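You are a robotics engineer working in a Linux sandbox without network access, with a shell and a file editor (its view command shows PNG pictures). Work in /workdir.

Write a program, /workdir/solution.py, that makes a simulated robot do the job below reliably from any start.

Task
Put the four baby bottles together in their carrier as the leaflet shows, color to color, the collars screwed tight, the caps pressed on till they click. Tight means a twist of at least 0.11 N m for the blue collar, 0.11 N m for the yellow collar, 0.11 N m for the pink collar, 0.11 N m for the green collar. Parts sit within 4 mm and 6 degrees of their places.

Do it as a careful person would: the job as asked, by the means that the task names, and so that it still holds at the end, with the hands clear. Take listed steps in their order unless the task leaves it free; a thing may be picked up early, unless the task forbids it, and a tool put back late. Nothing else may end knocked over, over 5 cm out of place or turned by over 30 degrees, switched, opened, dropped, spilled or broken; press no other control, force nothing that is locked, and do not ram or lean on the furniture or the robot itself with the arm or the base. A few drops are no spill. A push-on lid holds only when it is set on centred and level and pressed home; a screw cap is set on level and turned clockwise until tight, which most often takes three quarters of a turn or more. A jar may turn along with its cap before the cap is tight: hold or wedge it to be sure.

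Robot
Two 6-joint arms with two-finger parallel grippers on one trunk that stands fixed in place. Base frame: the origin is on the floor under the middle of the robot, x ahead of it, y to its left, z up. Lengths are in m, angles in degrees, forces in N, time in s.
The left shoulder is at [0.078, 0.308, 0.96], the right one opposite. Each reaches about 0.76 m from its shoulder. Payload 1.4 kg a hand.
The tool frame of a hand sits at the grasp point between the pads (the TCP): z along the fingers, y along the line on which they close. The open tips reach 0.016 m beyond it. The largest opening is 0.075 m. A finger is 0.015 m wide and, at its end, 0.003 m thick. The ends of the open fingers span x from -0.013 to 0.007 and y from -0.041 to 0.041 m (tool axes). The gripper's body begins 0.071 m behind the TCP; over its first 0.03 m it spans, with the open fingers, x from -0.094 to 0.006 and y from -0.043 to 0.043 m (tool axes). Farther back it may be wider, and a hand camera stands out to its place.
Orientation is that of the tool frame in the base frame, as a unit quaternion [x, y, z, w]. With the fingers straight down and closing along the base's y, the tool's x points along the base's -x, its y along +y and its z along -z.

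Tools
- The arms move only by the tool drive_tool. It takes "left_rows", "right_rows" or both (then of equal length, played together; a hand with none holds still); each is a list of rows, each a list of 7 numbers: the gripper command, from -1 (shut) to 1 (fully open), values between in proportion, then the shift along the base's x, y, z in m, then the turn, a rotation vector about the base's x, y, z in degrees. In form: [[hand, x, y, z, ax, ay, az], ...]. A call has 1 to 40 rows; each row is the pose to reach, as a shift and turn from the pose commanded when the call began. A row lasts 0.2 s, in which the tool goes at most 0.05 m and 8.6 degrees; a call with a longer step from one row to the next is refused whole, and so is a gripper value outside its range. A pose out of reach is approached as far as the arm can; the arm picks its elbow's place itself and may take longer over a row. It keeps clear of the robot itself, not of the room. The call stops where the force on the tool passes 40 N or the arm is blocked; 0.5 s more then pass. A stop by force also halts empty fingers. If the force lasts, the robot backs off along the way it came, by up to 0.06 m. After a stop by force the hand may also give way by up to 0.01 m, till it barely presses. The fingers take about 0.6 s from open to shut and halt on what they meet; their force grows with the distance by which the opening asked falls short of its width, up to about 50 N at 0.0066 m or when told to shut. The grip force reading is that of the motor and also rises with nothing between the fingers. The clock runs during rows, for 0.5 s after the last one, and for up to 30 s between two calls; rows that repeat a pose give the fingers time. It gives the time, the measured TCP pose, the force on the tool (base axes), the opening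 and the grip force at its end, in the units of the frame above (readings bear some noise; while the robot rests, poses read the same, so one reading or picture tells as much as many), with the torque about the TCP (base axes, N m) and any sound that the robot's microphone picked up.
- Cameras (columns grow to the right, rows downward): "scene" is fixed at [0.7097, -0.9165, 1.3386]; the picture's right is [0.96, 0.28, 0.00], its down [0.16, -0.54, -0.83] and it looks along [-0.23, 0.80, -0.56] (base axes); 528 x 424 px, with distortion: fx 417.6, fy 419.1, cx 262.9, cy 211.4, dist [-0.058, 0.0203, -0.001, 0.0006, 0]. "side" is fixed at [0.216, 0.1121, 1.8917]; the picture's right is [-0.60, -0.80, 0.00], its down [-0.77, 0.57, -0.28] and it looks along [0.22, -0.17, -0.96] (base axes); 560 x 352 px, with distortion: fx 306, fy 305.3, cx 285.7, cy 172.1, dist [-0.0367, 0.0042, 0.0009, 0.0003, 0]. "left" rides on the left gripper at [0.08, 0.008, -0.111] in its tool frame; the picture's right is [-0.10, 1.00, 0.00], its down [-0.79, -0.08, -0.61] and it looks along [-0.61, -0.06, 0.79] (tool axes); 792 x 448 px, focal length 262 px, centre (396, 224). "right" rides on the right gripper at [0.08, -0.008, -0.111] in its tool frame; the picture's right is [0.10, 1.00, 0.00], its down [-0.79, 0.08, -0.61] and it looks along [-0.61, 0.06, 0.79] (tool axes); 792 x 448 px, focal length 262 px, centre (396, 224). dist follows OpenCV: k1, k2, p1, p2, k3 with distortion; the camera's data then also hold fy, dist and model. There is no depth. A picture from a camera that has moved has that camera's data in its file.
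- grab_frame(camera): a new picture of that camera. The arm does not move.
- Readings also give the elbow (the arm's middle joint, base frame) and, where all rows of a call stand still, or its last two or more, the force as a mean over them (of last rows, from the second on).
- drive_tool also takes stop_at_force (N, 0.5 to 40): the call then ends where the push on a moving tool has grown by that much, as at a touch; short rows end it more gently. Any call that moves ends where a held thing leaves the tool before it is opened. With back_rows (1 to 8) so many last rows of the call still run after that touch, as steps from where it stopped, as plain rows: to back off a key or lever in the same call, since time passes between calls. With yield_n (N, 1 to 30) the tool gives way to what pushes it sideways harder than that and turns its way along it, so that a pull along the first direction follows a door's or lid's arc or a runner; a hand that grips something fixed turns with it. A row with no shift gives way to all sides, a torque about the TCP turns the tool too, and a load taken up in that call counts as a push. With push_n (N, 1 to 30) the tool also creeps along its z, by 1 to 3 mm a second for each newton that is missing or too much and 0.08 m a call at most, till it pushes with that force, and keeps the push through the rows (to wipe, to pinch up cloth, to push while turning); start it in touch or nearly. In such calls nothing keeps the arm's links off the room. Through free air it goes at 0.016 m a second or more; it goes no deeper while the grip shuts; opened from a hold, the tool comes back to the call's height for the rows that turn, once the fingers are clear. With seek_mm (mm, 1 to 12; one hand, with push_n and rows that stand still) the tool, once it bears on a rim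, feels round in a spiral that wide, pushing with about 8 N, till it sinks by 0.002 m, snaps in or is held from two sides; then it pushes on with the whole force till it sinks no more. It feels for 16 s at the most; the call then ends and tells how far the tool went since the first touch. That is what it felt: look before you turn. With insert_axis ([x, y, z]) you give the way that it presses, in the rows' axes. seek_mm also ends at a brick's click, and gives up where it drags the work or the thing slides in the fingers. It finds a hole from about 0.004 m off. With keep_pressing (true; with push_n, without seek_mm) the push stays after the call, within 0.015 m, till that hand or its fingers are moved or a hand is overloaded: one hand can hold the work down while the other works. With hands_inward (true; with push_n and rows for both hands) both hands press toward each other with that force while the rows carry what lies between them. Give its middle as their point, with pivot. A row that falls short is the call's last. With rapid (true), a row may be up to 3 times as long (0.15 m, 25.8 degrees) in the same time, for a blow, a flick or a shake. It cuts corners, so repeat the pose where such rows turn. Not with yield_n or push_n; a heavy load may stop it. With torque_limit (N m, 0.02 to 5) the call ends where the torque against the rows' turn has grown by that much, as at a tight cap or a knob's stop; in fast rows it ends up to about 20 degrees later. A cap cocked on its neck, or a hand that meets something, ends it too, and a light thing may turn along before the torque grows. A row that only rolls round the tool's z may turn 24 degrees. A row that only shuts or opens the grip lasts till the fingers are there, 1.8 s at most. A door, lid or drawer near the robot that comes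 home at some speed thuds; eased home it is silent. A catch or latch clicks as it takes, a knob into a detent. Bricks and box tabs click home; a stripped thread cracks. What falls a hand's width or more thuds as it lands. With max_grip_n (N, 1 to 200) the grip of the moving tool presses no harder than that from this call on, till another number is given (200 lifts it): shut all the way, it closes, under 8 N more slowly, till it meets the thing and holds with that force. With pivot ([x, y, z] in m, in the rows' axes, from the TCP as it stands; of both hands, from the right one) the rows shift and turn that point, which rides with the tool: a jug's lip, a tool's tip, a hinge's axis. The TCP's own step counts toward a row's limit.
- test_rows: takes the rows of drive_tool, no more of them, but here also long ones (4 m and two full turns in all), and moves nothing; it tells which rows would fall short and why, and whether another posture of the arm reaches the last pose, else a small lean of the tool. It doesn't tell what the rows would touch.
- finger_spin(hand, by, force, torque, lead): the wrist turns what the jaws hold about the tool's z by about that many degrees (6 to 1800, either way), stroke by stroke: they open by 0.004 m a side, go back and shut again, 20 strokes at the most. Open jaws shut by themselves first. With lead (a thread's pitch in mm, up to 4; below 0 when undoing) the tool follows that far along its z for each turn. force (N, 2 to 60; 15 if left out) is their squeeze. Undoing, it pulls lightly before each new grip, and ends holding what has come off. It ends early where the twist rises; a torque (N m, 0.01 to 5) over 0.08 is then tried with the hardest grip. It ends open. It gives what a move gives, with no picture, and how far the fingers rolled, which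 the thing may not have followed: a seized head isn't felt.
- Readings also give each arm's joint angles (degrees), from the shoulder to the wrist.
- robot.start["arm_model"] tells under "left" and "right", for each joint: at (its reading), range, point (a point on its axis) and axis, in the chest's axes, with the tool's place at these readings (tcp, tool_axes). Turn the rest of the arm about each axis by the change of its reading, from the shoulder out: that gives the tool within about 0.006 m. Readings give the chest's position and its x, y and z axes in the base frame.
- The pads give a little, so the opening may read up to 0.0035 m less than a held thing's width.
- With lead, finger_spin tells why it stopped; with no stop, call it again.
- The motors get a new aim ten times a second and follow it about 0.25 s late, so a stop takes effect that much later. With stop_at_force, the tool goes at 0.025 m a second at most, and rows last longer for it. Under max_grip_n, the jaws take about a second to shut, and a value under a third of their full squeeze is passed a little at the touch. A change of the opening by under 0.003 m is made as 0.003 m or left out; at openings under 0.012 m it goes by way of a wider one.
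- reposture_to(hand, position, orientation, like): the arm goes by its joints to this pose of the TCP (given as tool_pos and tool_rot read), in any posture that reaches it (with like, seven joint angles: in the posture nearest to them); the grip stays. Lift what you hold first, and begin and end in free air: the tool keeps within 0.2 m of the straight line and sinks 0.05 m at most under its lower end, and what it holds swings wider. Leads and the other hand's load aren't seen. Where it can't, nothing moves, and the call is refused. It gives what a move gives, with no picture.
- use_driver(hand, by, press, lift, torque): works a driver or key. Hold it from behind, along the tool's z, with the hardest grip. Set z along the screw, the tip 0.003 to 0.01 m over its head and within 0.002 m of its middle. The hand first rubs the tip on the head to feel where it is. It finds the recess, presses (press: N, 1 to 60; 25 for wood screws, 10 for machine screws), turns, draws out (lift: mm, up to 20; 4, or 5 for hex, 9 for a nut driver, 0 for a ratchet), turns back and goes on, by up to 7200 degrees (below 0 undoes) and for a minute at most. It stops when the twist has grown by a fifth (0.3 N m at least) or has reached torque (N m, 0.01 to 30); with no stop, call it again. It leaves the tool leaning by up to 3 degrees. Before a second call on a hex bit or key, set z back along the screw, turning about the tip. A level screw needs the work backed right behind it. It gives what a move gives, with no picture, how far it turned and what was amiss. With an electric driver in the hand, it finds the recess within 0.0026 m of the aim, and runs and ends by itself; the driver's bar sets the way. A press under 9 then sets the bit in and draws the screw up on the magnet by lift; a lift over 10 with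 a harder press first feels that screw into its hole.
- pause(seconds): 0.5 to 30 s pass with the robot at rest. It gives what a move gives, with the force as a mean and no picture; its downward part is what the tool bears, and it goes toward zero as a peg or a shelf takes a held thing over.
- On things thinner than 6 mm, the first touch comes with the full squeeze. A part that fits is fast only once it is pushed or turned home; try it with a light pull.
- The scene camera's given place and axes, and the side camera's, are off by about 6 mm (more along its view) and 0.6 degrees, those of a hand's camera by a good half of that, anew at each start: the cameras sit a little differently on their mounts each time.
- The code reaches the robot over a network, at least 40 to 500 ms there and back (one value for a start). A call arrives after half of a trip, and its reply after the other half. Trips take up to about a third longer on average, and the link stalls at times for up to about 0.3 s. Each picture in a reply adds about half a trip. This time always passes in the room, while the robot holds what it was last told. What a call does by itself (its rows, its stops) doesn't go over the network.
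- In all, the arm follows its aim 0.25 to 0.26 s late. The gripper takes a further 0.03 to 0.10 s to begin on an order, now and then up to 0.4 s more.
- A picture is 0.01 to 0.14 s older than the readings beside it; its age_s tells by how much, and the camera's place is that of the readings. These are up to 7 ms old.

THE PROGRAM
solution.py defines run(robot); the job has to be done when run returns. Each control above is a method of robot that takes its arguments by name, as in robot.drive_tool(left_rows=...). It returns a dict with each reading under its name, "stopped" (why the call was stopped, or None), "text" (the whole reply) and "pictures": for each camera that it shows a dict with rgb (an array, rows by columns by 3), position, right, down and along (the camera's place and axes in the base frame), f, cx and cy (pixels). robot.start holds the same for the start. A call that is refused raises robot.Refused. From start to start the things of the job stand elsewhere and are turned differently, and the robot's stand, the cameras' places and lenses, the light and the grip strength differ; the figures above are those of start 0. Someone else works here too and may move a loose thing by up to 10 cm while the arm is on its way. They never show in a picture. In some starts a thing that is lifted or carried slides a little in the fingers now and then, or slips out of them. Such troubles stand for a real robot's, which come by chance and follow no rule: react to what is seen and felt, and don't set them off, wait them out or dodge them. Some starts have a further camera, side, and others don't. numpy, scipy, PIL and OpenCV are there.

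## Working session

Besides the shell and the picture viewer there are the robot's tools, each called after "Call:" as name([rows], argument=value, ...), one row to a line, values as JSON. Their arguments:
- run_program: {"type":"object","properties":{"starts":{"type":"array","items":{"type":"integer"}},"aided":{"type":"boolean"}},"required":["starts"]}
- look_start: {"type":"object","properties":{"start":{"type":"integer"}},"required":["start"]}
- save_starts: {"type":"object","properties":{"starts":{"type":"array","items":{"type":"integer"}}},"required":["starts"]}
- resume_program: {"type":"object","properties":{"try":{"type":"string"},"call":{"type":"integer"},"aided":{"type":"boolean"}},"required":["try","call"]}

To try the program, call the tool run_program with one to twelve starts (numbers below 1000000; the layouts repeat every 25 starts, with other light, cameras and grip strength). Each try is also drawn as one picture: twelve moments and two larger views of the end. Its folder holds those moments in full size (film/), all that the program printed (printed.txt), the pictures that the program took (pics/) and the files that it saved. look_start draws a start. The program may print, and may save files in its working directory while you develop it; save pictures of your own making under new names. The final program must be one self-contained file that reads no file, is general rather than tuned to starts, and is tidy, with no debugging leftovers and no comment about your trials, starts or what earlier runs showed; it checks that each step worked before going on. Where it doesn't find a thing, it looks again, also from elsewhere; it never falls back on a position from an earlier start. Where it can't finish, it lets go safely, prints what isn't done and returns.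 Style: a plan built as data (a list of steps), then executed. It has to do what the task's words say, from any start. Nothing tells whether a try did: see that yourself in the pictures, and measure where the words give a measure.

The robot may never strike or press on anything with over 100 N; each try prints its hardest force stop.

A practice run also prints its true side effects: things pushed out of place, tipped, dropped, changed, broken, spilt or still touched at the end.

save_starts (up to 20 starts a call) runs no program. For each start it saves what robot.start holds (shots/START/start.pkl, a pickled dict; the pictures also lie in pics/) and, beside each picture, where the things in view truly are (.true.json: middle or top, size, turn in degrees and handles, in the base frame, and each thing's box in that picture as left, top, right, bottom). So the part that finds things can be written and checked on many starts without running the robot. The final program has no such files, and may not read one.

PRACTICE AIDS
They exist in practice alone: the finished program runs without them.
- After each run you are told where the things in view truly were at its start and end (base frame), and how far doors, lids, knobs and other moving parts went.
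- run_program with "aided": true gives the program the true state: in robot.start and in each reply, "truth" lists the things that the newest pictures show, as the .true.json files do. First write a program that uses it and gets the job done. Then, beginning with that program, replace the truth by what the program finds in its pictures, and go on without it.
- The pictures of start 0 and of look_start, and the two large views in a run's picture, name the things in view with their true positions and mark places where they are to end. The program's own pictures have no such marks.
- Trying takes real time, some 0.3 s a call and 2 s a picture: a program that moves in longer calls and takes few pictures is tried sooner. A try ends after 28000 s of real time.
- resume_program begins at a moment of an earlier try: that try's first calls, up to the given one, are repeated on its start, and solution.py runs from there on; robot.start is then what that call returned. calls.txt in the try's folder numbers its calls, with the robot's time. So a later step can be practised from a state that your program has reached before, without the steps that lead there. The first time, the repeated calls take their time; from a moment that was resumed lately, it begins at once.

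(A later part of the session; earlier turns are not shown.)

View /workdir/runs/026_start111/film.png

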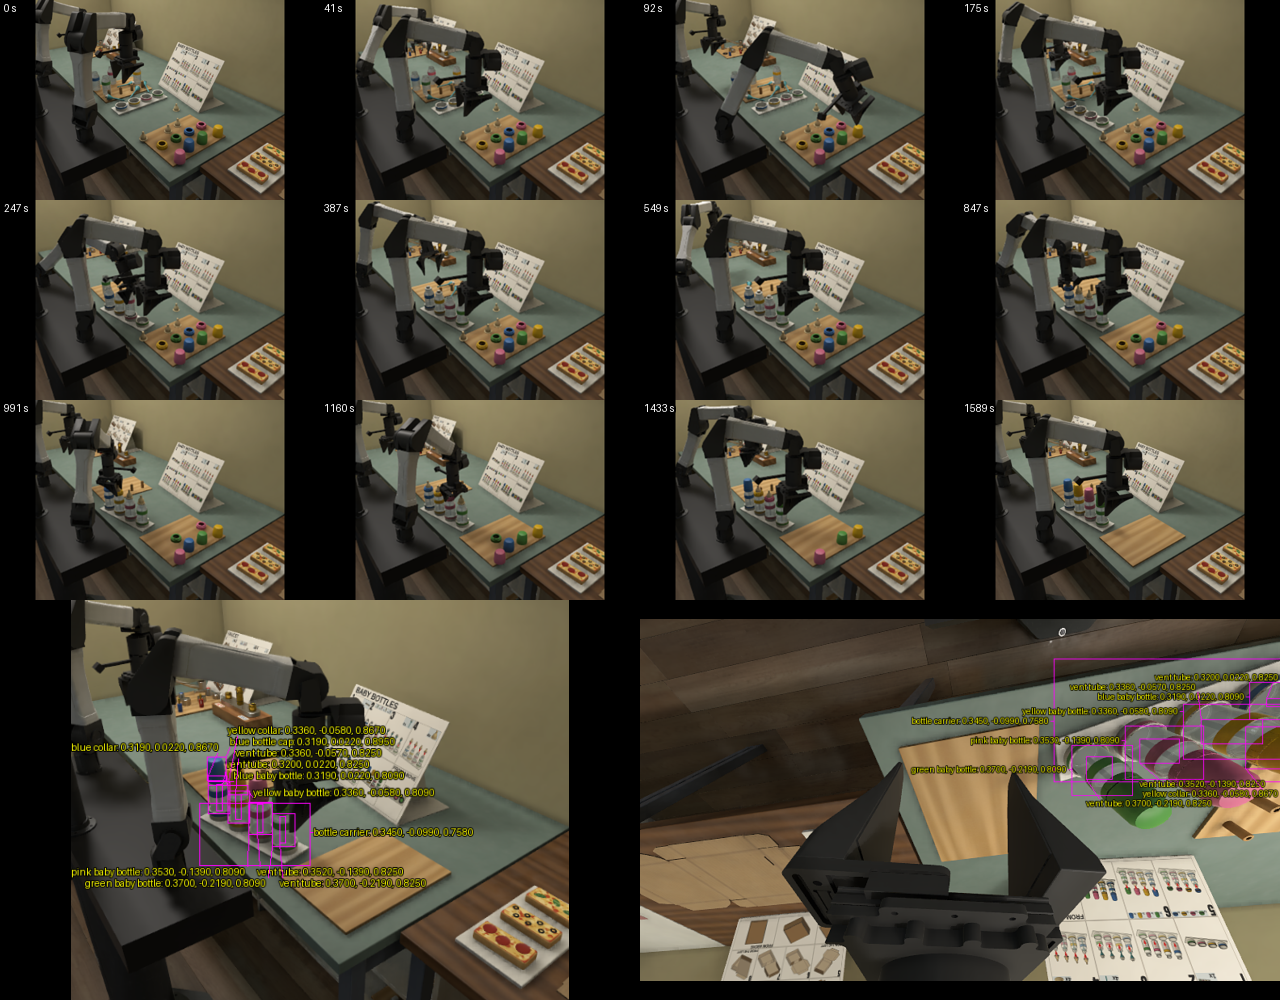

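```bash
cd /workdir; sed -n '/CKPT put collar blue/,/CKPT put collar pink/p' runs/026_start111/detail.txt | cut -c1-200
```

```text
407 t787 p135 CKPT put collar blue
407 t787 p135   take blue collar right cost0.0 w49 lean7 at[ 504.9 -411.2  758.4] tilt0 lane[ 0.  0. 32.] open65
409 t790 p136    sight blue collar s0.62 n197 p0.85 d[ 0.4 -0.7  0.8] a0.3 T[0.3 0.  1.2] tilt 0/0
411 t794 p136    slid miss[ 0.4  0.1 -0.3] F[-0.3  0.4  1.2]
412 t797 p136    shut 48.2 f14.8 z766.5
414 t798 p137    hold blue collar s0.60 n170 p0.75 d[-1.1  0.2  0.5] a2.5 T[1.8 1.  0.5] tilt 3/0
414 t798 p137   lay blue collar at[319.2  21.8 863.3]
416 t804 p138    hold blue collar s0.60 n170 p0.68 d[-0.4  0.   0.6] a0.4 T[-0.9  1.3 -4.2] tilt 0/3
416 t804 p138    sight blue bottle s0.56 n230 p0.91 d[-0.1  0.7 -0.3] a0.2 T[-1.   0.3 -0.1] tilt 0/0
418 t806 p139    hold blue collar s0.57 n147 p0.71 d[ 0.3 -0.  -0.6] a0.7 T[ 0.5  0.5 -3.1] tilt 1/3
418 t806 p139    sight blue bottle s0.60 n150 p0.86 d[ 1.3 -0.3 -1.5] a0.5 T[ 0.3  0.  -1.7] tilt 0/0
421 t812 p139    slid miss[-0.7  0.9  2.8] F[1.1 0.3 4.2]
424 t816 p140    sight blue bottle s0.63 n139 p0.81 d[-1.8 -1.4 -0.5] a0.3 T[ 0.6 -0.4 -2.2] tilt 0/0
424 t816 p140    sits blue collar True s0.62 n154 miss[-0.5 -0.1  0.3] a1.1 T[ 0.  -0.2 -2.3] tilt 1/0
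424 t816 p140 CKPT screw collar blue
427 t824 p141    sight blue bottle s0.57 n300 p0.75 d[-0.8  0.8  1.9] a0.3 T[-0.3  0.4 -0.3] tilt 0/0
430 t834 p141    shut 47.3 f27.3 z873.2
431 t835 p141    bear [ -0.  -0. -20.] F[-0.5  0.1 17.5] Mz-0.05 d[-2.1  1.4 -5.8]
432 t838 p141    bear [ -0.  -0. -20.] F[-2.1  1.9 17.9] Mz-0.03 d[-0.8  0.1 -5.7]
433 t840 p141    bear [ -0.  -0. -20.] F[-0.4 -1.2 18.4] Mz0.05 d[ 0.8 -0.  -5.9]
434 t842 p141    bear [ -0.  -0. -20.] F[-1.3  2.4 18.2] Mz0.05 d[ 1.2 -1.6 -6.1]
435 t845 p141    bear [ -0.  -0. -20.] F[ 2.1 -1.9 16.7] Mz0.09 d[ 0.5 -2.5 -6.1]
436 t847 p141    bear [ -0.  -0. -20.] F[ 0.9 -1.5 18.9] Mz0.10 d[-0.1 -3.4 -6.5]
437 t850 p141    bear [ -0.  -0. -20.] F[ 0.  -0.1 17.1] Mz0.07 d[-1.9 -2.7 -6.8]
438 t851 p141    bear [ -0.  -0. -20.] F[ 0.3 -1.4 17.7] Mz0.09 d[-1.9 -2.7 -7. ]
439 t853 p141    bear [-0. -0. -0.] F[-0.9  0.8  0.3] Mz0.00 d[ 0.8 -0.9 -3.8]
443 t865 p141    shut 47.3 f25.8 z874.5
444 t867 p141    bear [ -0.  -0. -20.] F[ 0.3 -0.1 18.5] Mz-0.06 d[-3.2  0.7 -4.5]
445 t869 p141    bear [ -0.  -0. -20.] F[-1.1  0.4 18.7] Mz0.01 d[-1.4  1.1 -5. ]
446 t874 p141    bear [ -0.  -0. -20.] F[ 1.7 -0.8 17.4] Mz0.08 d[ 0.8  0.  -5.1]
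447 t878 p141    bear [ -0.  -0. -20.] F[ 0.1 -1.9 16.8] Mz0.09 d[-0.4 -1.7 -6.1]
448 t880 p141    bear [-0. -0. -0.] F[-1.   0.9 -0.6] Mz0.03 d[ 3.2  0.4 -2.9]
452 t892 p141    shut 47.7 f26.5 z874.2
453 t894 p141    bear [ -0.  -0. -20.] F[-1.5  1.6 18.2] Mz-0.02 d[-2.   0.5 -5.7]
454 t899 p141    bear [ -0.  -0. -20.] F[-1.2  2.3 16.7] Mz0.04 d[ 0.2 -0.2 -6.2]
455 t904 p141    bear [ -0.  -0. -20.] F[ 0.  -0.2 16.3] Mz0.07 d[-0.9 -0.4 -7.2]
456 t906 p141    bear [-0. -0. -0.] F[ 0.4  1.  -1.1] Mz-0.03 d[ 1.9  0.7 -4.1]
460 t918 p141    shut 48.0 f27.6 z874.8
461 t920 p141    bear [ -0.  -0. -20.] F[-0.4  0.6 16.7] Mz-0.08 d[-2.1  0.9 -5.1]
462 t925 p141    bear [ -0.  -0. -20.] F[-1.1  2.1 17.5] Mz0.15 d[ 0.2 -0.1 -4.8]
463 t928 p141    bear [  1.3  -5.9 -28. ] F[ 0.9  3.6 25.4] Mz0.19 d[ 3.  -5.8 -8.3]
464 t930 p141    bear [  1.3  -5.9 -28. ] F[ 0.8  2.4 24.1] Mz0.25 d[ 1.7 -6.6 -8.5]
465 t932 p141    bear [  1.3  -5.9 -28. ] F[ 0.9  2.6 24.7] Mz0.24 d[-0.3 -4.7 -8.6]
466 t934 p141    bear [ 0. -0. -0.] F[ 0.8 -0.9 -0.3] Mz0.03 d[ 0.6  0.2 -4.1]
470 t942 p142    sight blue bottle s0.44 n296 p0.60 d[ 1.9  2.9 -0.2] a0.4 T[ 0.6  2.3 -0.5] tilt 0/0 MULTI
470 t942 p142    sits blue collar True s0.59 n148 miss[0.5 0.  0.5] a1.1 T[ 0.4  2.  -0.4] tilt 1/0
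470 t942 p142 CKPT put collar yellow
470 t942 p142   take yellow collar right cost0.0 w49 lean0 at[ 345.5 -414.3  758.4] tilt0 lane[ 0.  0. 32.] open65
473 t949 p143    sight yellow collar s0.62 n203 p0.94 d[ 0.9 -0.5  0.1] a0.2 T[1.4 0.2 0.5] tilt 0/0
475 t953 p143    slid miss[-0.8 -1.3 -0.4] F[0.9 0.6 1.3]
476 t956 p143    shut 47.3 f14.6 z765.5
478 t958 p144    hold yellow collar s0.61 n171 p0.82 d[-1.1  0.3  0.9] a2.7 T[ 1.7  0.3 -0.9] tilt 3/1
478 t958 p144   lay yellow collar at[336.6 -58.7 862.6]
480 t963 p145    hold yellow collar s0.58 n172 p0.75 d[0. 0. 0.] a0.5 T[-1.3  1.5 -2.5] tilt 1/2
480 t963 p145    sight yellow bottle s0.59 n220 p0.86 d[-0.3 -0.1 -0.2] a0.6 T[-1.3 -0.1 -0.8] tilt 1/0
482 t966 p146    hold yellow collar s0.55 n156 p0.65 d[-0.  -0.2 -0.1] a0.7 T[ 0.2  0.6 -2.7] tilt 1/2
482 t966 p146    sight yellow bottle s0.63 n141 p0.64 d[ 1.7 -0.6 -0.8] a0.7 T[ 0.4 -0.6 -1.5] tilt 1/0
485 t972 p146    slid miss[-1.2  0.   3.1] F[2.  0.1 3.1]
488 t975 p147    sight yellow bottle s0.55 n150 p0.69 d[-4.6  0.1  0.3] a0.1 T[-2.2  0.5 -1.2] tilt 0/0
488 t975 p147    sits yellow collar True s0.60 n167 miss[0.2 0.2 0.2] a1.5 T[-1.9  0.2 -1.4] tilt 2/0
488 t975 p147 CKPT screw collar yellow
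490 t977 p148    sight yellow bottle s0.57 n299 p0.80 d[1.5 0.7 0.4] a0.4 T[-0.6  1.2 -0.8] tilt 0/0
493 t987 p148    shut 48.0 f25.5 z875.7
494 t989 p148    bear [ -0.  -0. -20.] F[-0.9 -2.8 19.4] Mz-0.01 d[-3.   0.9 -2.2]
495 t991 p148    bear [ -0.  -0. -20.] F[-0.6 -2.3 20.8] Mz0.05 d[-1.5  0.6 -2.8]
496 t994 p148    bear [ -0.  -0. -20.] F[-2.4 -2.4 20.8] Mz0.01 d[-0.5  0.6 -3.3]
497 t996 p148    bear [ -0.  -0. -20.] F[-2.9 -1.3 21. ] Mz0.03 d[-0.5 -0.3 -3.4]
498 t998 p148    bear [ -0.  -0. -20.] F[ 2.   2.4 19. ] Mz0.06 d[-0.6 -1.  -3. ]
499 t1001 p148    bear [ -0.  -0. -20.] F[ 0.   0.7 18.2] Mz0.07 d[-1.1 -0.8 -3.3]
500 t1003 p148    bear [ -0.  -0. -20.] F[ 1.4  1.3 19.4] Mz0.08 d[-1.7 -1.  -3.8]
501 t1005 p148    bear [ -0.  -0. -20.] F[ 1.4  0.7 18.4] Mz0.06 d[-3.3 -0.5 -4.1]
502 t1006 p148    bear [-0. -0. -0.] F[-2.1 -2.3  0.1] Mz-0.02 d[-1.2 -0.1 -1.7]
506 t1019 p148    shut 47.7 f26.2 z875.3
507 t1021 p148    bear [ -0.  -0. -20.] F[-0.2 -0.1 20.4] Mz0.01 d[-2.8  0.7 -2.7]
508 t1023 p148    bear [ -0.  -0. -20.] F[-1.4 -2.4 20.9] Mz0.00 d[-1.1 -0.2 -3.4]
509 t1028 p148    bear [ -0.  -0. -20.] F[ 2.5  2.7 19.2] Mz0.06 d[-0.2 -1.4 -3.9]
510 t1032 p148    bear [ -0.  -0. -20.] F[ 2.6  0.5 18.7] Mz0.04 d[-2.3 -1.2 -5. ]
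511 t1034 p148    bear [-0. -0. -0.] F[-1.1 -1.2  0.1] Mz-0.01 d[-0.7 -1.  -2.6]
515 t1046 p148    shut 47.3 f25.8 z874.5
516 t1048 p148    bear [ -0.  -0. -20.] F[ 0.1 -1.1 18.5] Mz0.00 d[-2.2 -0.1 -3.3]
517 t1053 p148    bear [ -0.  -0. -20.] F[-1.9 -1.7 19.3] Mz0.02 d[-1.3 -0.7 -4.4]
518 t1058 p148    bear [ -0.  -0. -20.] F[ 1.1  2.2 17.9] Mz0.06 d[-3.7 -0.3 -5. ]
519 t1059 p148    bear [-0. -0. -0.] F[-2.3 -0.5 -0.5] Mz0.01 d[-2.5  0.4 -2. ]
523 t1072 p148    shut 47.3 f26.7 z874.0
524 t1074 p148    bear [ -0.  -0. -20.] F[ 1.3  0.6 21.2] Mz-0.02 d[-4.  -1.6 -4.7]
525 t1079 p148    bear [ -0.  -0. -20.] F[-2.2 -1.5 19.1] Mz0.14 d[ 0.1  0.6 -3.9]
526 t1081 p148    bear [  1.3  -5.9 -28. ] F[-0.5  4.  25.6] Mz0.15 d[ 0.5 -5.2 -6.2]
527 t1084 p148    bear [  1.3  -5.9 -28. ] F[-0.1  5.7 26.6] Mz0.25 d[ 0.1 -6.2 -6.5]
528 t1086 p148    bear [  1.3  -5.9 -28. ] F[ 1.2  5.7 25. ] Mz0.19 d[-2.9 -8.  -9. ]
529 t1088 p148    bear [ 0. -0. -0.] F[-2.2 -2.1  0. ] Mz0.02 d[ 0.4 -2.3 -1.2]
533 t1096 p149    sight yellow bottle s0.47 n297 p0.67 d[-0.1 -0.2  0.2] a0.0 T[-1.8 -1.  -0.6] tilt 0/0 MULTI
533 t1096 p149    sits yellow collar True s0.62 n139 miss[-0.5  1.4 -0.2] a2.4 T[-0.5 -0.2 -1.3] tilt 2/0
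533 t1096 p149 CKPT put collar pink
```

```bash
cd /workdir; ls -la --time-style=full-iso runs/026_start111 runs/026_start102 | head -40; sed -n '/CKPT put collar green/,$p' runs/026_start102/detail.txt | cut -c1-260 | head -120
```

```text
runs/026_start102:
total 10564
drwxr-xr-x  4 agent agent    4096 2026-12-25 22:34:05.616262964 +0000 .
drwxr-xr-x 47 agent agent    4096 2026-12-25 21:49:13.428164567 +0000 ..
-rw-r--r--  1 agent agent   17582 1970-01-01 00:00:00.000000000 +0000 calls.txt
-rw-r--r--  1 agent agent 6261993 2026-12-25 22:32:25.307227482 +0000 ckpt.pkl
-rw-r--r--  1 agent agent   34485 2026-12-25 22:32:25.309016542 +0000 detail.txt
drwxr-xr-x  2 agent agent    4096 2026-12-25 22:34:05.384262956 +0000 film
-rw-r--r--  1 agent agent 1314894 1970-01-01 00:00:00.000000000 +0000 film.png
-rw-r--r--  1 agent agent 3003353 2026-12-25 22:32:25.300259298 +0000 log.pkl
drwxr-xr-x  2 agent agent   20480 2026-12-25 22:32:24.557165616 +0000 pics
-rw-r--r--  1 agent agent     632 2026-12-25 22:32:25.260259296 +0000 printed.txt
-rw-r--r--  1 agent agent  128145 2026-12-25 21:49:13.434406319 +0000 solution.py

runs/026_start111:
total 11316
drwxr-xr-x  4 agent agent    4096 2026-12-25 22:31:34.904257456 +0000 .
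drwxr-xr-x 47 agent agent    4096 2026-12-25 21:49:13.428164567 +0000 ..
-rw-r--r--  1 agent agent   17592 1970-01-01 00:00:00.000000000 +0000 calls.txt
-rw-r--r--  1 agent agent 7116561 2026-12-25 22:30:08.525366105 +0000 ckpt.pkl
-rw-r--r--  1 agent agent   39278 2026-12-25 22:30:08.527294554 +0000 detail.txt
drwxr-xr-x  2 agent agent    4096 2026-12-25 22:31:34.728257449 +0000 film
-rw-r--r--  1 agent agent 1341834 1970-01-01 00:00:00.000000000 +0000 film.png
-rw-r--r--  1 agent agent 2895643 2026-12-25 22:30:08.516254298 +0000 log.pkl
drwxr-xr-x  2 agent agent   20480 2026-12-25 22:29:55.885008348 +0000 pics
-rw-r--r--  1 agent agent     145 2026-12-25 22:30:08.472254297 +0000 printed.txt
-rw-r--r--  1 agent agent  128145 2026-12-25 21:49:06.452569666 +0000 solution.py
587 t1320 p154 CKPT put collar green
587 t1320 p154   take green collar right cost0.1 w49 lean23 at[ 531.6 -370.1  755.4] tilt14 lane[ 0.  0. 32.] open65
589 t1326 p155    sight green collar s0.67 n175 p0.89 d[-0.1 -0.6 -0.8] a0.2
591 t1330 p155    slid miss[-0.5  0.7 -0.5] F[-0.5 -0.7  1. ]
592 t1332 p155    shut 47.5 f13.6 z762.2
594 t1334 p156    hold green collar s0.67 n144 p0.83 d[-1.   0.3 -0.1] a1.6
594 t1334 p156   lay green collar at[227.5   6.9 863.1]
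596 t1340 p157    hold green collar s0.65 n145 p0.73 d[0.4 0.  2.7] a3.3
596 t1340 p157    sight green bottle s0.63 n279 p0.97 d[-1.3  0.3  0.5] a0.3 T[-0.7  1.2  0.4] tilt 0/0
598 t1343 p158    hold green collar s0.70 n116 p0.82 d[ 0.4 -0.1 -0.3] a1.1
598 t1343 p158    sight green bottle s0.68 n147 p0.97 d[-0.1  0.  -0.6] a0.3 T[-0.8  1.2 -0.2] tilt 0/0
601 t1349 p158    slid miss[ 1.3 -0.7  3.4] F[-2.2 -1.9  2.8]
604 t1353 p159    sight green bottle s0.72 n146 p0.94 d[ 1.6 -2.4 -0.6] a0.2 T[-0.2 -0.2 -0.9] tilt 0/0
604 t1353 p159    sits green collar True s0.62 n132 miss[-0.3  0.2 -0.3] a0.9
604 t1353 p159 CKPT screw collar green
607 t1362 p160    sight green bottle s0.63 n300 p0.64 d[-0.3  0.6  0.4] a0.3 T[-0.6  0.4 -0.4] tilt 0/0
610 t1372 p160    shut 48.2 f26.8 z874.9
611 t1374 p160    bear [ -0.  -0. -20.] F[ 0.   0.  18.5] Mz-0.01 d[-0.4  2.7 -2.3]
612 t1376 p160    bear [ -0.  -0. -20.] F[ 0.2  2.3 19.8] Mz0.02 d[ 1.1  0.3 -3.1]
613 t1378 p160    bear [ -0.  -0. -20.] F[ 0.9  0.6 18.5] Mz0.02 d[ 1.7 -1.3 -3.1]
614 t1381 p160    bear [ -0.  -0. -20.] F[-1.5  2.4 18.3] Mz0.06 d[ 1.2 -3.  -3.3]
615 t1383 p160    bear [ -0.  -0. -20.] F[ 0.6 -2.6 19.6] Mz0.06 d[-1.4 -2.6 -3.4]
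616 t1385 p160    ## left hand out of reach, approached as far as the arm can: row 4 (row 4: the arm would meet the robot's body; short by 0.002 m and 6.0 degrees)
616 t1385 p160 !! Could not screw the green collar: a move fell short.
616 t1385 p160 CLEAR
618 t1388 p160    ## left hand out of reach, approached as far as the arm can: row 1 (row 1: the arm would meet the robot's body; short by 0.011 m and 2.0 degrees)
618 t1388 p160 !! Could not recover: a move fell short.
618 t1388 p160 CLEAR
619 t1390 p160 CKPT screw collar green
621 t1393 p161    sight green bottle s0.54 n290 p0.64 d[1.7 1.1 0.4] a0.2 T[ 0.2  1.4 -0. ] tilt 0/0
624 t1407 p161    shut 32.4 f27.8 z896.4
625 t1409 p161    bear [ -0.  -0. -20.] F[-1.7  4.8 31.9] Mz0.11 d[-17.6   1.2  14.4]
626 t1411 p161    bear [ -0.  -0. -20.] F[-0.4  4.3 32.8] Mz0.06 d[-9.8  5.3 14.1]
627 t1414 p161    bear [ -0.  -0. -20.] F[-0.1  0.8 31.8] Mz0.09 d[-3.9  4.8 13.8]
628 t1416 p161    bear [ -0.  -0. -20.] F[-1.   2.3 29.4] Mz0.12 d[-1.5 -0.3 14.5]
629 t1419 p161    bear [ -0.  -0. -20.] F[-1.2  1.5 28.9] Mz0.19 d[-2.  -2.7 17. ]
630 t1421 p161    ## left hand out of reach, approached as far as the arm can: row 7 (row 7: the arm would meet the robot's body; short by 0.003 m and 9.0 degrees)
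630 t1421 p161 !! Could not screw the green collar: a move fell short.
630 t1421 p161 CLEAR
632 t1424 p161 CKPT screw collar green
634 t1428 p162    sight green bottle s0.60 n267 p0.76 d[-1.3 -0.4 -1.2] a0.4 T[-0.1  0.  -1.3] tilt 0/0
635 t1430 p162    ## left hand out of reach, approached as far as the arm can: row 3 (row 3: the arm would meet the robot's body; short by 0.005 m and 1.0 degrees)
635 t1430 p162 !! Could not screw the green collar: a move fell short.
635 t1430 p162 CLEAR
635 t1430 p162 CKPT screw collar green
637 t1432 p163    sight green bottle s0.19 n245 p0.01 d[-0.1  1.1  0.7] a0.1 T[ 0.8 -8.9 -4.5] tilt 0/13 MULTI
637 t1432 p163 !! Could not screw the green collar: the green bottle is not where it was.
637 t1432 p163 CLEAR
638 t1434 p163    ## left hand out of reach, approached as far as the arm can: row 1 (row 1: the arm would meet the robot's body; short by 0.009 m and 2.0 degrees)
638 t1434 p163 !! Could not recover: a move fell short.
638 t1434 p163 CLEAR
639 t1436 p163 SURVEY
697 t1538 p191    sight blue bottle s0.72 n975 p1.00 d[-0.3 -0.8 -0.9] a0.1 T[-1.4  0.7 -1.5] tilt 0/0
697 t1538 p191    sits blue collar True s0.68 n626 miss[-0.2 -0.1  0.1] a0.8 T[-1.3  0.7 -1.8] tilt 1/0
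697 t1538 p191    sight yellow bottle s0.58 n1087 p0.93 d[ 0.4 -3.2  0.6] a0.5 T[-0.9  0.5 -0.6] tilt 0/0
697 t1538 p191    sits yellow collar True s0.58 n712 miss[-0.3 -0.2 -0.6] a1.3 T[-0.9  0.4 -1.6] tilt 1/0
697 t1538 p191    sight pink bottle s0.64 n825 p0.96 d[ 2.2 -1.7  0.5] a0.2 T[-1.3  0.5 -0.7] tilt 0/0
697 t1538 p191    sits pink collar True s0.67 n556 miss[ 0.3 -0.2 -0.2] a1.0
697 t1538 p191    sight green bottle s0.72 n728 p0.93 d[ 0.5 -1.8  1.2] a0.3 T[-0.8  0.6 -1.3] tilt 0/0
697 t1538 p191    sits green collar True s0.76 n494 miss[ 0.4 -0.3 -0.9] a0.4
697 t1538 p191 located []
697 t1538 p191 CKPT screw collar green
699 t1548 p192    sight green bottle s0.30 n291 p0.84 d[-3.7  5.7 -0.8] a0.2 T[ 4.5 11.3 -6.1] tilt 0/13 MULTI
699 t1548 p192 !! Could not screw the green collar: the green bottle is not where it was.
699 t1548 p192 CLEAR
699 t1548 p192 SURVEY
757 t1651 p220    sight blue bottle s0.71 n932 p0.99 d[-0.1  0.   0.2] a0.1 T[-1.7  0.5 -1.3] tilt 0/0
757 t1651 p220    sits blue collar True s0.67 n638 miss[-0.2 -0.   0.3] a1.5 T[-1.5  0.5 -1.4] tilt 1/0
757 t1651 p220    sight yellow bottle s0.64 n1018 p0.94 d[0.3 0.1 0.1] a0.7 T[-1.1  0.7 -0.4] tilt 1/0
757 t1651 p220    sits yellow collar True s0.65 n638 miss[-0.3  0.  -0.5] a1.2 T[-1.2  0.2 -1.3] tilt 1/0
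757 t1651 p220    sight pink bottle s0.60 n951 p0.96 d[ 0.2 -0.2  0.4] a0.4 T[-0.8 -0.1 -0.3] tilt 0/0
757 t1651 p220    sits pink collar True s0.69 n570 miss[ 0.4  0.1 -0.4] a1.1
757 t1651 p220    sight green bottle s0.19 n773 p0.43 d[-2.6  1.7 -1.8] a0.1 T[ 3.5  7.3 -8.1] tilt 0/13 MULTI
757 t1651 p220    sits green collar True s0.23 n459 miss[ 0.2  0.6 -0.1] a3.3
757 t1651 p220 located []
757 t1651 p220 CKPT screw collar green
759 t1664 p221    sight green bottle s0.22 n299 p0.80 d[-1.2  0.7  0.6] a0.3 T[ 8.   8.3 -5.7] tilt 0/16 MULTI
759 t1664 p221 !! Could not screw the green collar: the green bottle is not where it was.
759 t1664 p221 CLEAR
759 t1664 p221 SURVEY
```

View /workdir/runs/026_start102/film.png

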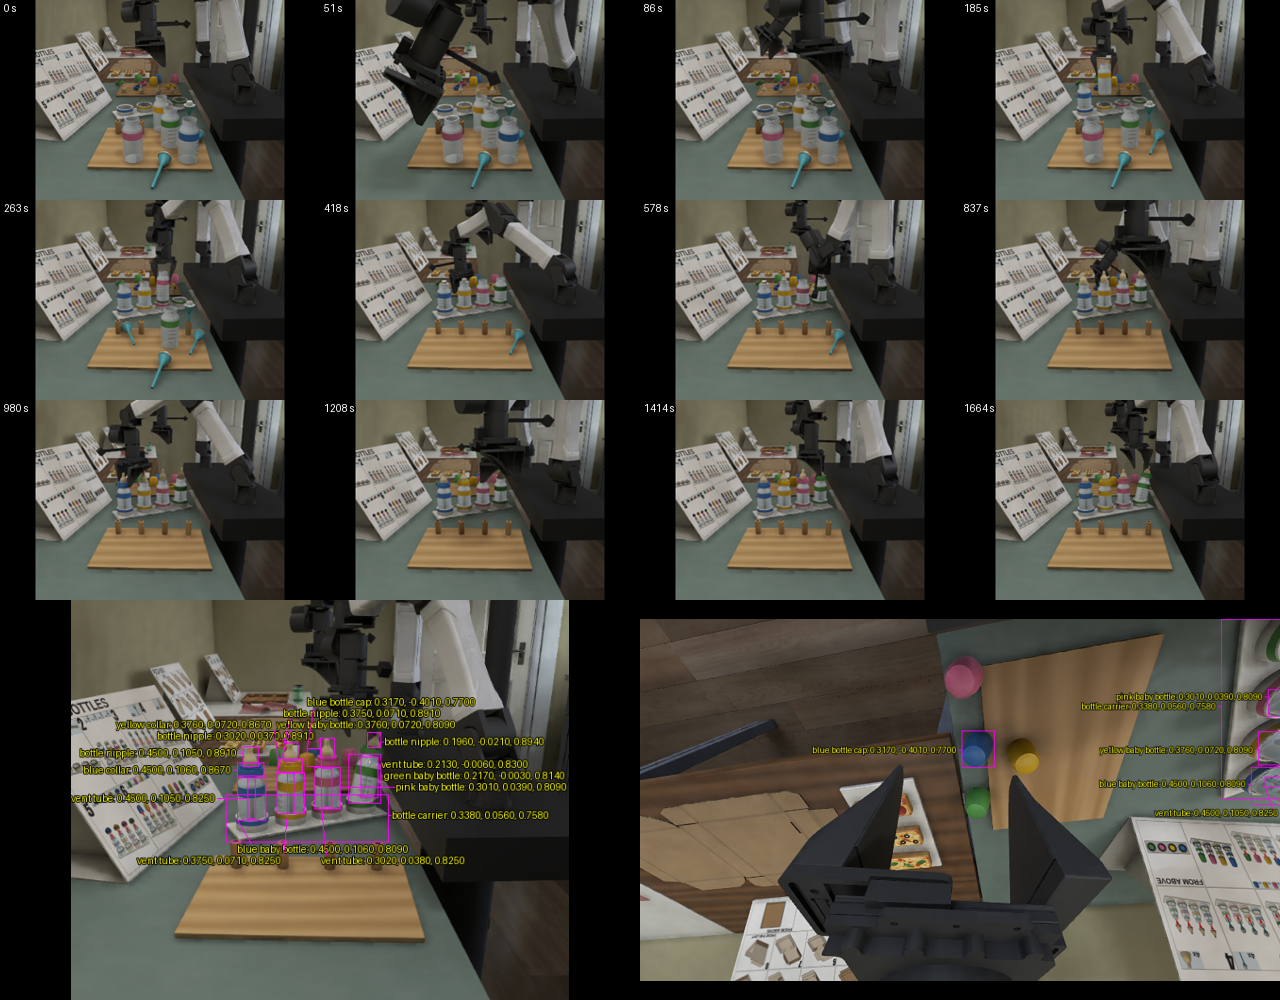

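```bash
cd /workdir; cat dev.py | head -60; cat body2.py | head -80
```

```text
"""offline helpers"""
import pickle,glob,types,sys,time,json
import numpy as np
np.set_printoptions(precision=2,suppress=True,linewidth=190)
def lib(*extra):
    m=types.ModuleType('lib'); sys.modules['lib']=m
    for f in extra: exec(compile(open('/workdir/src/'+f+'.py').read(),'/workdir/src/'+f+'.py','exec'),m.__dict__)
    return m
class FakeRobot:
    def __init__(s,k=0): s.start=pickle.load(open(f'/workdir/shots/{k%25}/start.pkl','rb'))
def load_views(L,path,k=0):
    log=pickle.load(open(path,'rb')); r=FakeRobot(k); A=[L.Arm(r,n) for n in('left','right')]; V=[]; last={}
    for e in log:
        a=A[e['hand']=='right']
        rgb=e['rgb'] if e['rgb'].ndim==3 else L.cv2.imdecode(e['rgb'],1)
        if 'angles' not in e:
            d=e['reading']-last.get(a.name,a.solve(L.tool_pose((0.25,0.42*a.side,0.98),15*a.side))[0]); last[a.name]=e['reading']
            e['angles']=e['reading']+L.gravity_sag(a.root,e['reading'])-L.JOINT_LASH*np.clip(d/.002,-1,1)
        v=L.View(a,rgb,261.6,np.array([395.5,223.5]),e['angles'],e['opening'],a.camera_at(e['angles'])); v.cache['e']=e; V.append(v)
    return A,V
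def calibrated(L,run,k,n=28):
    import os
    A,V=load_views(L,f'runs/{run}/log.pkl',k); f=f'runs/{run}/cal.pkl'
    if not os.path.exists(f):
        X=L.calibrate(A,V[:n]); pickle.dump(([(a.offset,a.mount,a.root) for a in A],[v.pose for v in V[:n]],X,dict(L.DEBUG)),open(f,'wb'))
    c,P,X,D=pickle.load(open(f,'rb')); L.DEBUG.update(D)
    for a,o in zip(A,c): a.offset,a.mount,a.root=o
    for i,v in enumerate(V): v.pose=P[i] if i<n else v.arm.camera_at(v.angles)
    return A,V,X
def crop(v,c,half,zoom=4):
    import cv2
    u=v.project(np.array([c]))[0]; r=int(half*v.focal/((c-v.eye)@v.pose[:3,2]))
    o=u-r; M=np.array([[zoom,0,-o[0]*zoom],[0,zoom,-o[1]*zoom]])
    return M,2*r*zoom

DEV=['011_start16','011_start21']+[f'012_start{k}' for k in range(100,112)]
def layout(p): return int(p.split('start')[1])%25
def true_things(L,k):
    from truth import truth
    out=[]
    for t in truth(k):
        n=t['name']; kind=[x for x in('carrier','tube','nipple','collar','cap','bottle') if x in n][0]
        col=n.split()[0] if n.split()[0] in('blue','yellow','pink','green') else {'carrier':'white','tube':'teal','nipple':'beige'}[kind]
        th=L.Thing(kind,col); th.pose=L.shift(*t['centre'])@L.turn(2,t['yaw']*L.DEG)@L.shift(*-th.shape.middle)
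        if kind=='carrier': th.pose[2,3]=.74
        th.t=t; out.append(th)
    return out
def near_views(L,V,th,n=8):
    s=[]
    for v in V:
        P=L.apply(th.pose,th.shape.surface(.015)[0]); s.append(L.in_sight(v,P).mean()**2/np.linalg.norm(v.eye-th.middle))
    return [V[i] for i in np.argsort(s)[::-1][:n] if s[i]>0]
def top(L,V,T,z,lo,hi,s,step=10,grid=True):
    import cv2
    a,b=np.meshgrid(np.arange(lo[0],hi[0],1/s),np.arange(lo[1],hi[1],1/s)); P=L.apply(T,np.stack([a,b,0*a+z],-1).reshape(-1,3)/1000); acc=0;W=1e-9
    for v in V:
        u=v.project(P).reshape(a.shape+(2,)); m=L.sample(1-L.own_hand_mask(v,4),u)*(u>2).all(-1)*(u<[789,445]).all(-1); d=np.linalg.norm(P-v.eye,axis=1)
        w=np.float32(m*(((v.eye[2]-P[:,2])/d)**2/d**4).reshape(a.shape))[...,None]; acc=acc+w*L.sample(v.rgb,u); W=W+w
    im=(acc/W)[...,::-1].astype(np.uint8).copy(); o=im.copy()
    if not grid: return im


import pickle,time
np.set_printoptions(precision=2,suppress=True,linewidth=220)
def run(robot):
    a=Arm(robot,'right')
    a.follow([a.solve(tool_pose((0.42,-0.15,0.92),22,8))[0]])
    a.note(robot.pause(seconds=1.0))
    for j in range(5):
        e=np.eye(6)[j]*DEG
        q0=a.reading.copy(); a.send([q0]); q0=a.reading.copy()
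        P,A=joint_lines(a.root,q0); p0=np.array(a.reply['right_tool_pos']); v=np.cross(A[j],p0-P[j])
        def pos(): return (np.array(a.reply['right_tool_pos'])-p0)@v/(v@v)/DEG
        def go(*c): a.send([q0+e*x for x in c]); return pos()
        go(-2,-2)
        print(j,'rep',np.array([go(-2,-2,c-0.5,c,c)-c for c in (0,0,0,0.1,0.2,0.3,0.0)]))
        print(j,'slow',np.array([go(-2,-2,c-0.9,c-0.6,c-0.35,c-0.15,c,c)-c for c in (0,0,0.1,0.2,0.3)]))
        print(j,'micro',np.array([go(c) for c in np.arange(1,13)*0.06+0.3]))
        x=pos(); out=[]
        d=FRICTION_LAG[j]/DEG
        for amp in (1.0,1.2,1.4,1.6,1.8,2.0,-1.0,-1.2,-1.4,-1.6,-1.8,-2.0):
            y=go(x+amp*d,x); out.append(y-x); x=y
        print(j,'pulse',np.array(out))
        print(j,'dither',np.array([go(*[c+d*k*(-1)**i for i,k in enumerate((2.2,2.0,1.8,1.6,1.4,1.2,1.0,0))])-c for c in (0,0.1,0.2,0.3,0)]))
```

```bash
cd /workdir; grep -n "CKPT\|!!\|##" runs/026_start111/detail.txt | cut -d: -f2- | cut -c1-150 | awk '{printf "%s | ", $0} NR%3==0{print ""}'; echo; sed -n '/CKPT put cap blue/,/CKPT put cap pink/p;/CKPT inspect/,$p' runs/026_start111/detail.txt | cut -c1-200
```

```text
60 t95 p27 CKPT fetch carrier  | 75 t158 p31 CKPT put bottle blue | 94 t193 p36 CKPT put bottle yellow | 
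112 t225 p41 CKPT put bottle pink | 130 t257 p46 CKPT put bottle green | 149 t297 p51 CKPT put tube blue | 
169 t339 p56 CKPT put tube yellow | 195 t393 p64 CKPT put tube pink | 219 t437 p72 CKPT put tube green | 
245 t490 p79 !! Could not put the green tube: a straight move leaves the arm's reach. | 309 t601 p107 CKPT put tube green | 334 t660 p115 CKPT put nipple blue | 
354 t698 p120 CKPT put nipple yellow | 371 t727 p125 CKPT put nipple pink | 390 t760 p130 CKPT put nipple green | 
407 t787 p135 CKPT put collar blue | 424 t816 p140 CKPT screw collar blue | 470 t942 p142 CKPT put collar yellow | 
488 t975 p147 CKPT screw collar yellow | 533 t1096 p149 CKPT put collar pink | 551 t1128 p154 CKPT screw collar pink | 
594 t1242 p156 CKPT put collar green | 613 t1274 p161 CKPT screw collar green | 658 t1395 p163 CKPT put cap blue | 
675 t1425 p168 CKPT press cap blue | 682 t1442 p169    ## heard: snap | 685 t1446 p170 CKPT put cap yellow | 
703 t1479 p175 CKPT press cap yellow | 708 t1489 p176    ## heard: snap | 711 t1493 p177 CKPT put cap pink | 
729 t1526 p182 CKPT press cap pink | 734 t1535 p183    ## heard: snap | 737 t1539 p184 CKPT put cap green | 
752 t1567 p188    ## heard: snap | 754 t1569 p189 CKPT inspect bottles  | 761 t1589 p192 !! All four bottles are put together. | 

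658 t1395 p163 CKPT put cap blue
658 t1395 p163   take blue cap right cost0.0 w46 lean7 at[ 426.8 -494.9  774. ] tilt0 lane[ 0.  0. 48.] open62
660 t1399 p164    sight blue cap s0.73 n107 p0.97 d[-0.2 -0.3 -0.6] a0.3 T[ 0.6 -0.1 -0.6] tilt 0/0
662 t1403 p164    slid miss[-1.2 -0.8 -0.7] F[0.5 0.4 1.1]
663 t1405 p164    shut 44.9 f7.5 z779.7
665 t1407 p165    hold blue cap s0.67 n70 p0.94 d[-1.8  0.2  0.7] a0.7 T[ 1.3  0.4 -1.3] tilt 1/0
665 t1407 p165   lay blue cap at[319.2  24.4 871.6]
667 t1413 p166    hold blue cap s0.65 n70 p0.82 d[-0.3  0.   0.6] a0.2 T[-1.1  2.7 -5.2] tilt 0/0
667 t1413 p166    sight blue bottle s0.58 n218 p0.83 d[-1.2 -1.4 -0. ] a0.1 T[-0.6  0.9 -0.5] tilt 0/0
669 t1416 p167    hold blue cap s0.64 n72 p0.79 d[ 1.  -0.1 -1.5] a0.1 T[-0.3  0.8 -3.3] tilt 1/1
669 t1416 p167    sight blue bottle s0.59 n130 p0.94 d[ 0.7 -0.6  0.3] a0.1 T[ 0.1  0.2 -0.2] tilt 0/0
672 t1422 p167    slid miss[ 1.2 -0.3  4.5] F[3.  3.3 6.7]
675 t1425 p168    sight blue bottle s0.64 n122 p0.92 d[-0.1 -0.2  0. ] a0.0 T[ 0.   0.  -0.1] tilt 0/0
675 t1425 p168    sits blue cap True s0.73 n105 miss[ 0.6 -0.9 -2.5] a0.8 T[-1.7 -0.7 -2.5] tilt 1/0
675 t1425 p168 CKPT press cap blue
678 t1433 p169    sight blue bottle s0.67 n228 p0.82 d[-0.3  1.2  0. ] a0.3 T[-0.2  1.2 -0.1] tilt 0/0
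681 t1439 p169    slid miss[ 0.8  1.2 -2. ] F[-2.5  1.9  0.8]
682 t1442 p169    ## heard: snap
682 t1442 p169    bear [ -0.  -0. -22.] F[-0.7  1.6 17.9] Mz0.01 d[-1.4  0.2 -7.2]
683 t1443 p169    bear [-0. -0. -0.] F[ 1.2 -1.   0.1] Mz-0.03 d[ 0.1 -0.3 -0.2]
685 t1446 p170    sight blue bottle s0.63 n228 p0.82 d[ 0.4  0.9 -0.8] a0.5 T[ 0.2  2.1 -0.9] tilt 0/0
685 t1446 p170    sits blue cap True s0.80 n112 miss[-1.5 -0.7  1.1] a3.0 T[-1.3  4.   0.3] tilt 3/0
685 t1446 p170 CKPT put cap yellow
685 t1446 p170   take yellow cap right cost0.2 w46 lean30 at[ 599.  -501.4  774. ] tilt0 lane[ 0.  0. 48.] open62
688 t1453 p171    sight yellow cap s0.68 n99 p1.01 d[1.2 0.3 0.5] a0.2
690 t1457 p171    slid miss[-1.6 -0.6 -0.4] F[1.2 0.6 1.3]
691 t1460 p171    shut 44.2 f9.9 z778.1
693 t1462 p172    hold yellow cap s0.66 n68 p0.88 d[-2.5  0.8  2.2] a0.9
693 t1462 p172   lay yellow cap at[335.2 -59.  871.6]
695 t1466 p173    hold yellow cap s0.64 n66 p0.79 d[ 0.8  0.1 -2. ] a2.1
695 t1466 p173    sight yellow bottle s0.66 n244 p0.92 d[ 0.8  1.8 -0.5] a0.4 T[-1.   0.8 -1. ] tilt 0/0
697 t1470 p174    hold yellow cap s0.68 n70 p0.88 d[ 0.8 -0.5 -0.5] a0.5
697 t1470 p174    sight yellow bottle s0.71 n141 p0.93 d[-0.2 -0.4  0.4] a0.2 T[-1.2  0.4 -0.6] tilt 0/0
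700 t1476 p174    slid miss[1.  0.5 1.2] F[0.3 0.1 3.9]
703 t1479 p175    sight yellow bottle s0.71 n120 p0.95 d[-0.  -0.8  0.1] a0.3 T[-1.2 -0.4 -0.5] tilt 0/0
703 t1479 p175    sits yellow cap True s0.79 n99 miss[-0.2 -0.4 -2.4] a0.6
703 t1479 p175 CKPT press cap yellow
705 t1482 p176    sight yellow bottle s0.68 n236 p0.80 d[-0.   1.4 -0.1] a0.7 T[-1.2  1.  -0.7] tilt 1/0
707 t1487 p176    slid miss[-0.4  0.7  1.1] F[0.8 1.  1.8]
708 t1489 p176    ## heard: snap
708 t1489 p176    bear [ -0.  -0. -22.] F[ 1.6  1.4 20.2] Mz0.01 d[-2.6 -0.7 -7. ]
709 t1491 p176    bear [-0. -0. -0.] F[-1.6 -1.1 -1.8] Mz0.01 d[-2.1 -1.5 -2.3]
711 t1493 p177    sight yellow bottle s0.66 n236 p0.77 d[ 0.7 -0.6 -0.8] a0.6 T[ 0.5  0.4 -1.5] tilt 1/0
711 t1493 p177    sits yellow cap True s0.79 n112 miss[ 1.1 -1.8  1.9] a3.2
711 t1493 p177 CKPT put cap pink
754 t1569 p189 CKPT inspect bottles 
760 t1579 p192    sight white carrier s0.60 n3896 p0.81 d[ 1.2  0.7 -0.9] a0.4 T[ 1.9  0.9 -0.8] tilt 0/0 MULTI
760 t1579 p192    sits blue bottle True s0.70 n206 miss[-1.4 -0.2 -0.8] a0.7 T[ 0.9  1.6 -2.1] tilt 1/0
760 t1579 p192    sight blue bottle s0.69 n361 p0.92 d[-0.4 -0.5 -0.4] a0.5 T[ 0.5  1.1 -1.8] tilt 0/0
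760 t1579 p192    sits blue cap True s0.77 n107 miss[-1.1 -0.2 -0.4] a1.2 T[ 0.1  1.4 -2.1] tilt 2/0
760 t1579 p192    sight white carrier s0.61 n3885 p0.81 d[-0.   0.2  0.1] a0.4 T[ 1.9  1.1 -0.7] tilt 0/0 MULTI
760 t1579 p192    sits yellow bottle True s0.68 n244 miss[-1.2 -1.2 -0.3] a0.9 T[ 0.3  1.1 -1.3] tilt 1/0
760 t1579 p192    sight yellow bottle s0.72 n582 p0.91 d[-0.3 -0.2 -0.2] a0.2 T[ 0.   1.  -1.1] tilt 0/0
760 t1579 p192    sits yellow cap True s0.80 n264 miss[-0.  -0.1 -1.3] a1.1
760 t1579 p192    sight white carrier s0.60 n3868 p0.80 d[ 0.2 -0.  -0.3] a0.4 T[ 2.1  1.1 -1. ] tilt 0/0 MULTI
760 t1579 p192    sits pink bottle True s0.71 n245 miss[ 0.3 -2.4  0. ] a0.9 T[-0.   0.4 -1. ] tilt 1/0
760 t1579 p192    sight pink bottle s0.70 n612 p0.90 d[-0.4  0.1  0.4] a0.1 T[-0.4  0.5 -0.6] tilt 0/0
760 t1579 p192    sits pink cap True s0.77 n286 miss[ 0.1 -0.5 -1.3] a1.7
760 t1579 p192    sight white carrier s0.61 n3864 p0.80 d[ 0.4  0.1 -0.5] a0.7 T[ 2.5  1.2 -1.5] tilt 1/0 MULTI
760 t1579 p192    sits green bottle True s0.65 n258 miss[ 0.2 -1.7  0.5] a1.9 T[ 1.2  0.4 -0.8] tilt 3/0
760 t1579 p192    sight green bottle s0.69 n489 p0.81 d[-0.9  0.   0.3] a0.1 T[ 0.3  0.5 -1. ] tilt 0/0
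760 t1579 p192    sits green cap True s0.76 n173 miss[-0.6 -0.8  0.1] a1.0
760 t1579 p192 CLEAR
761 t1589 p192 !! All four bottles are put together.
```

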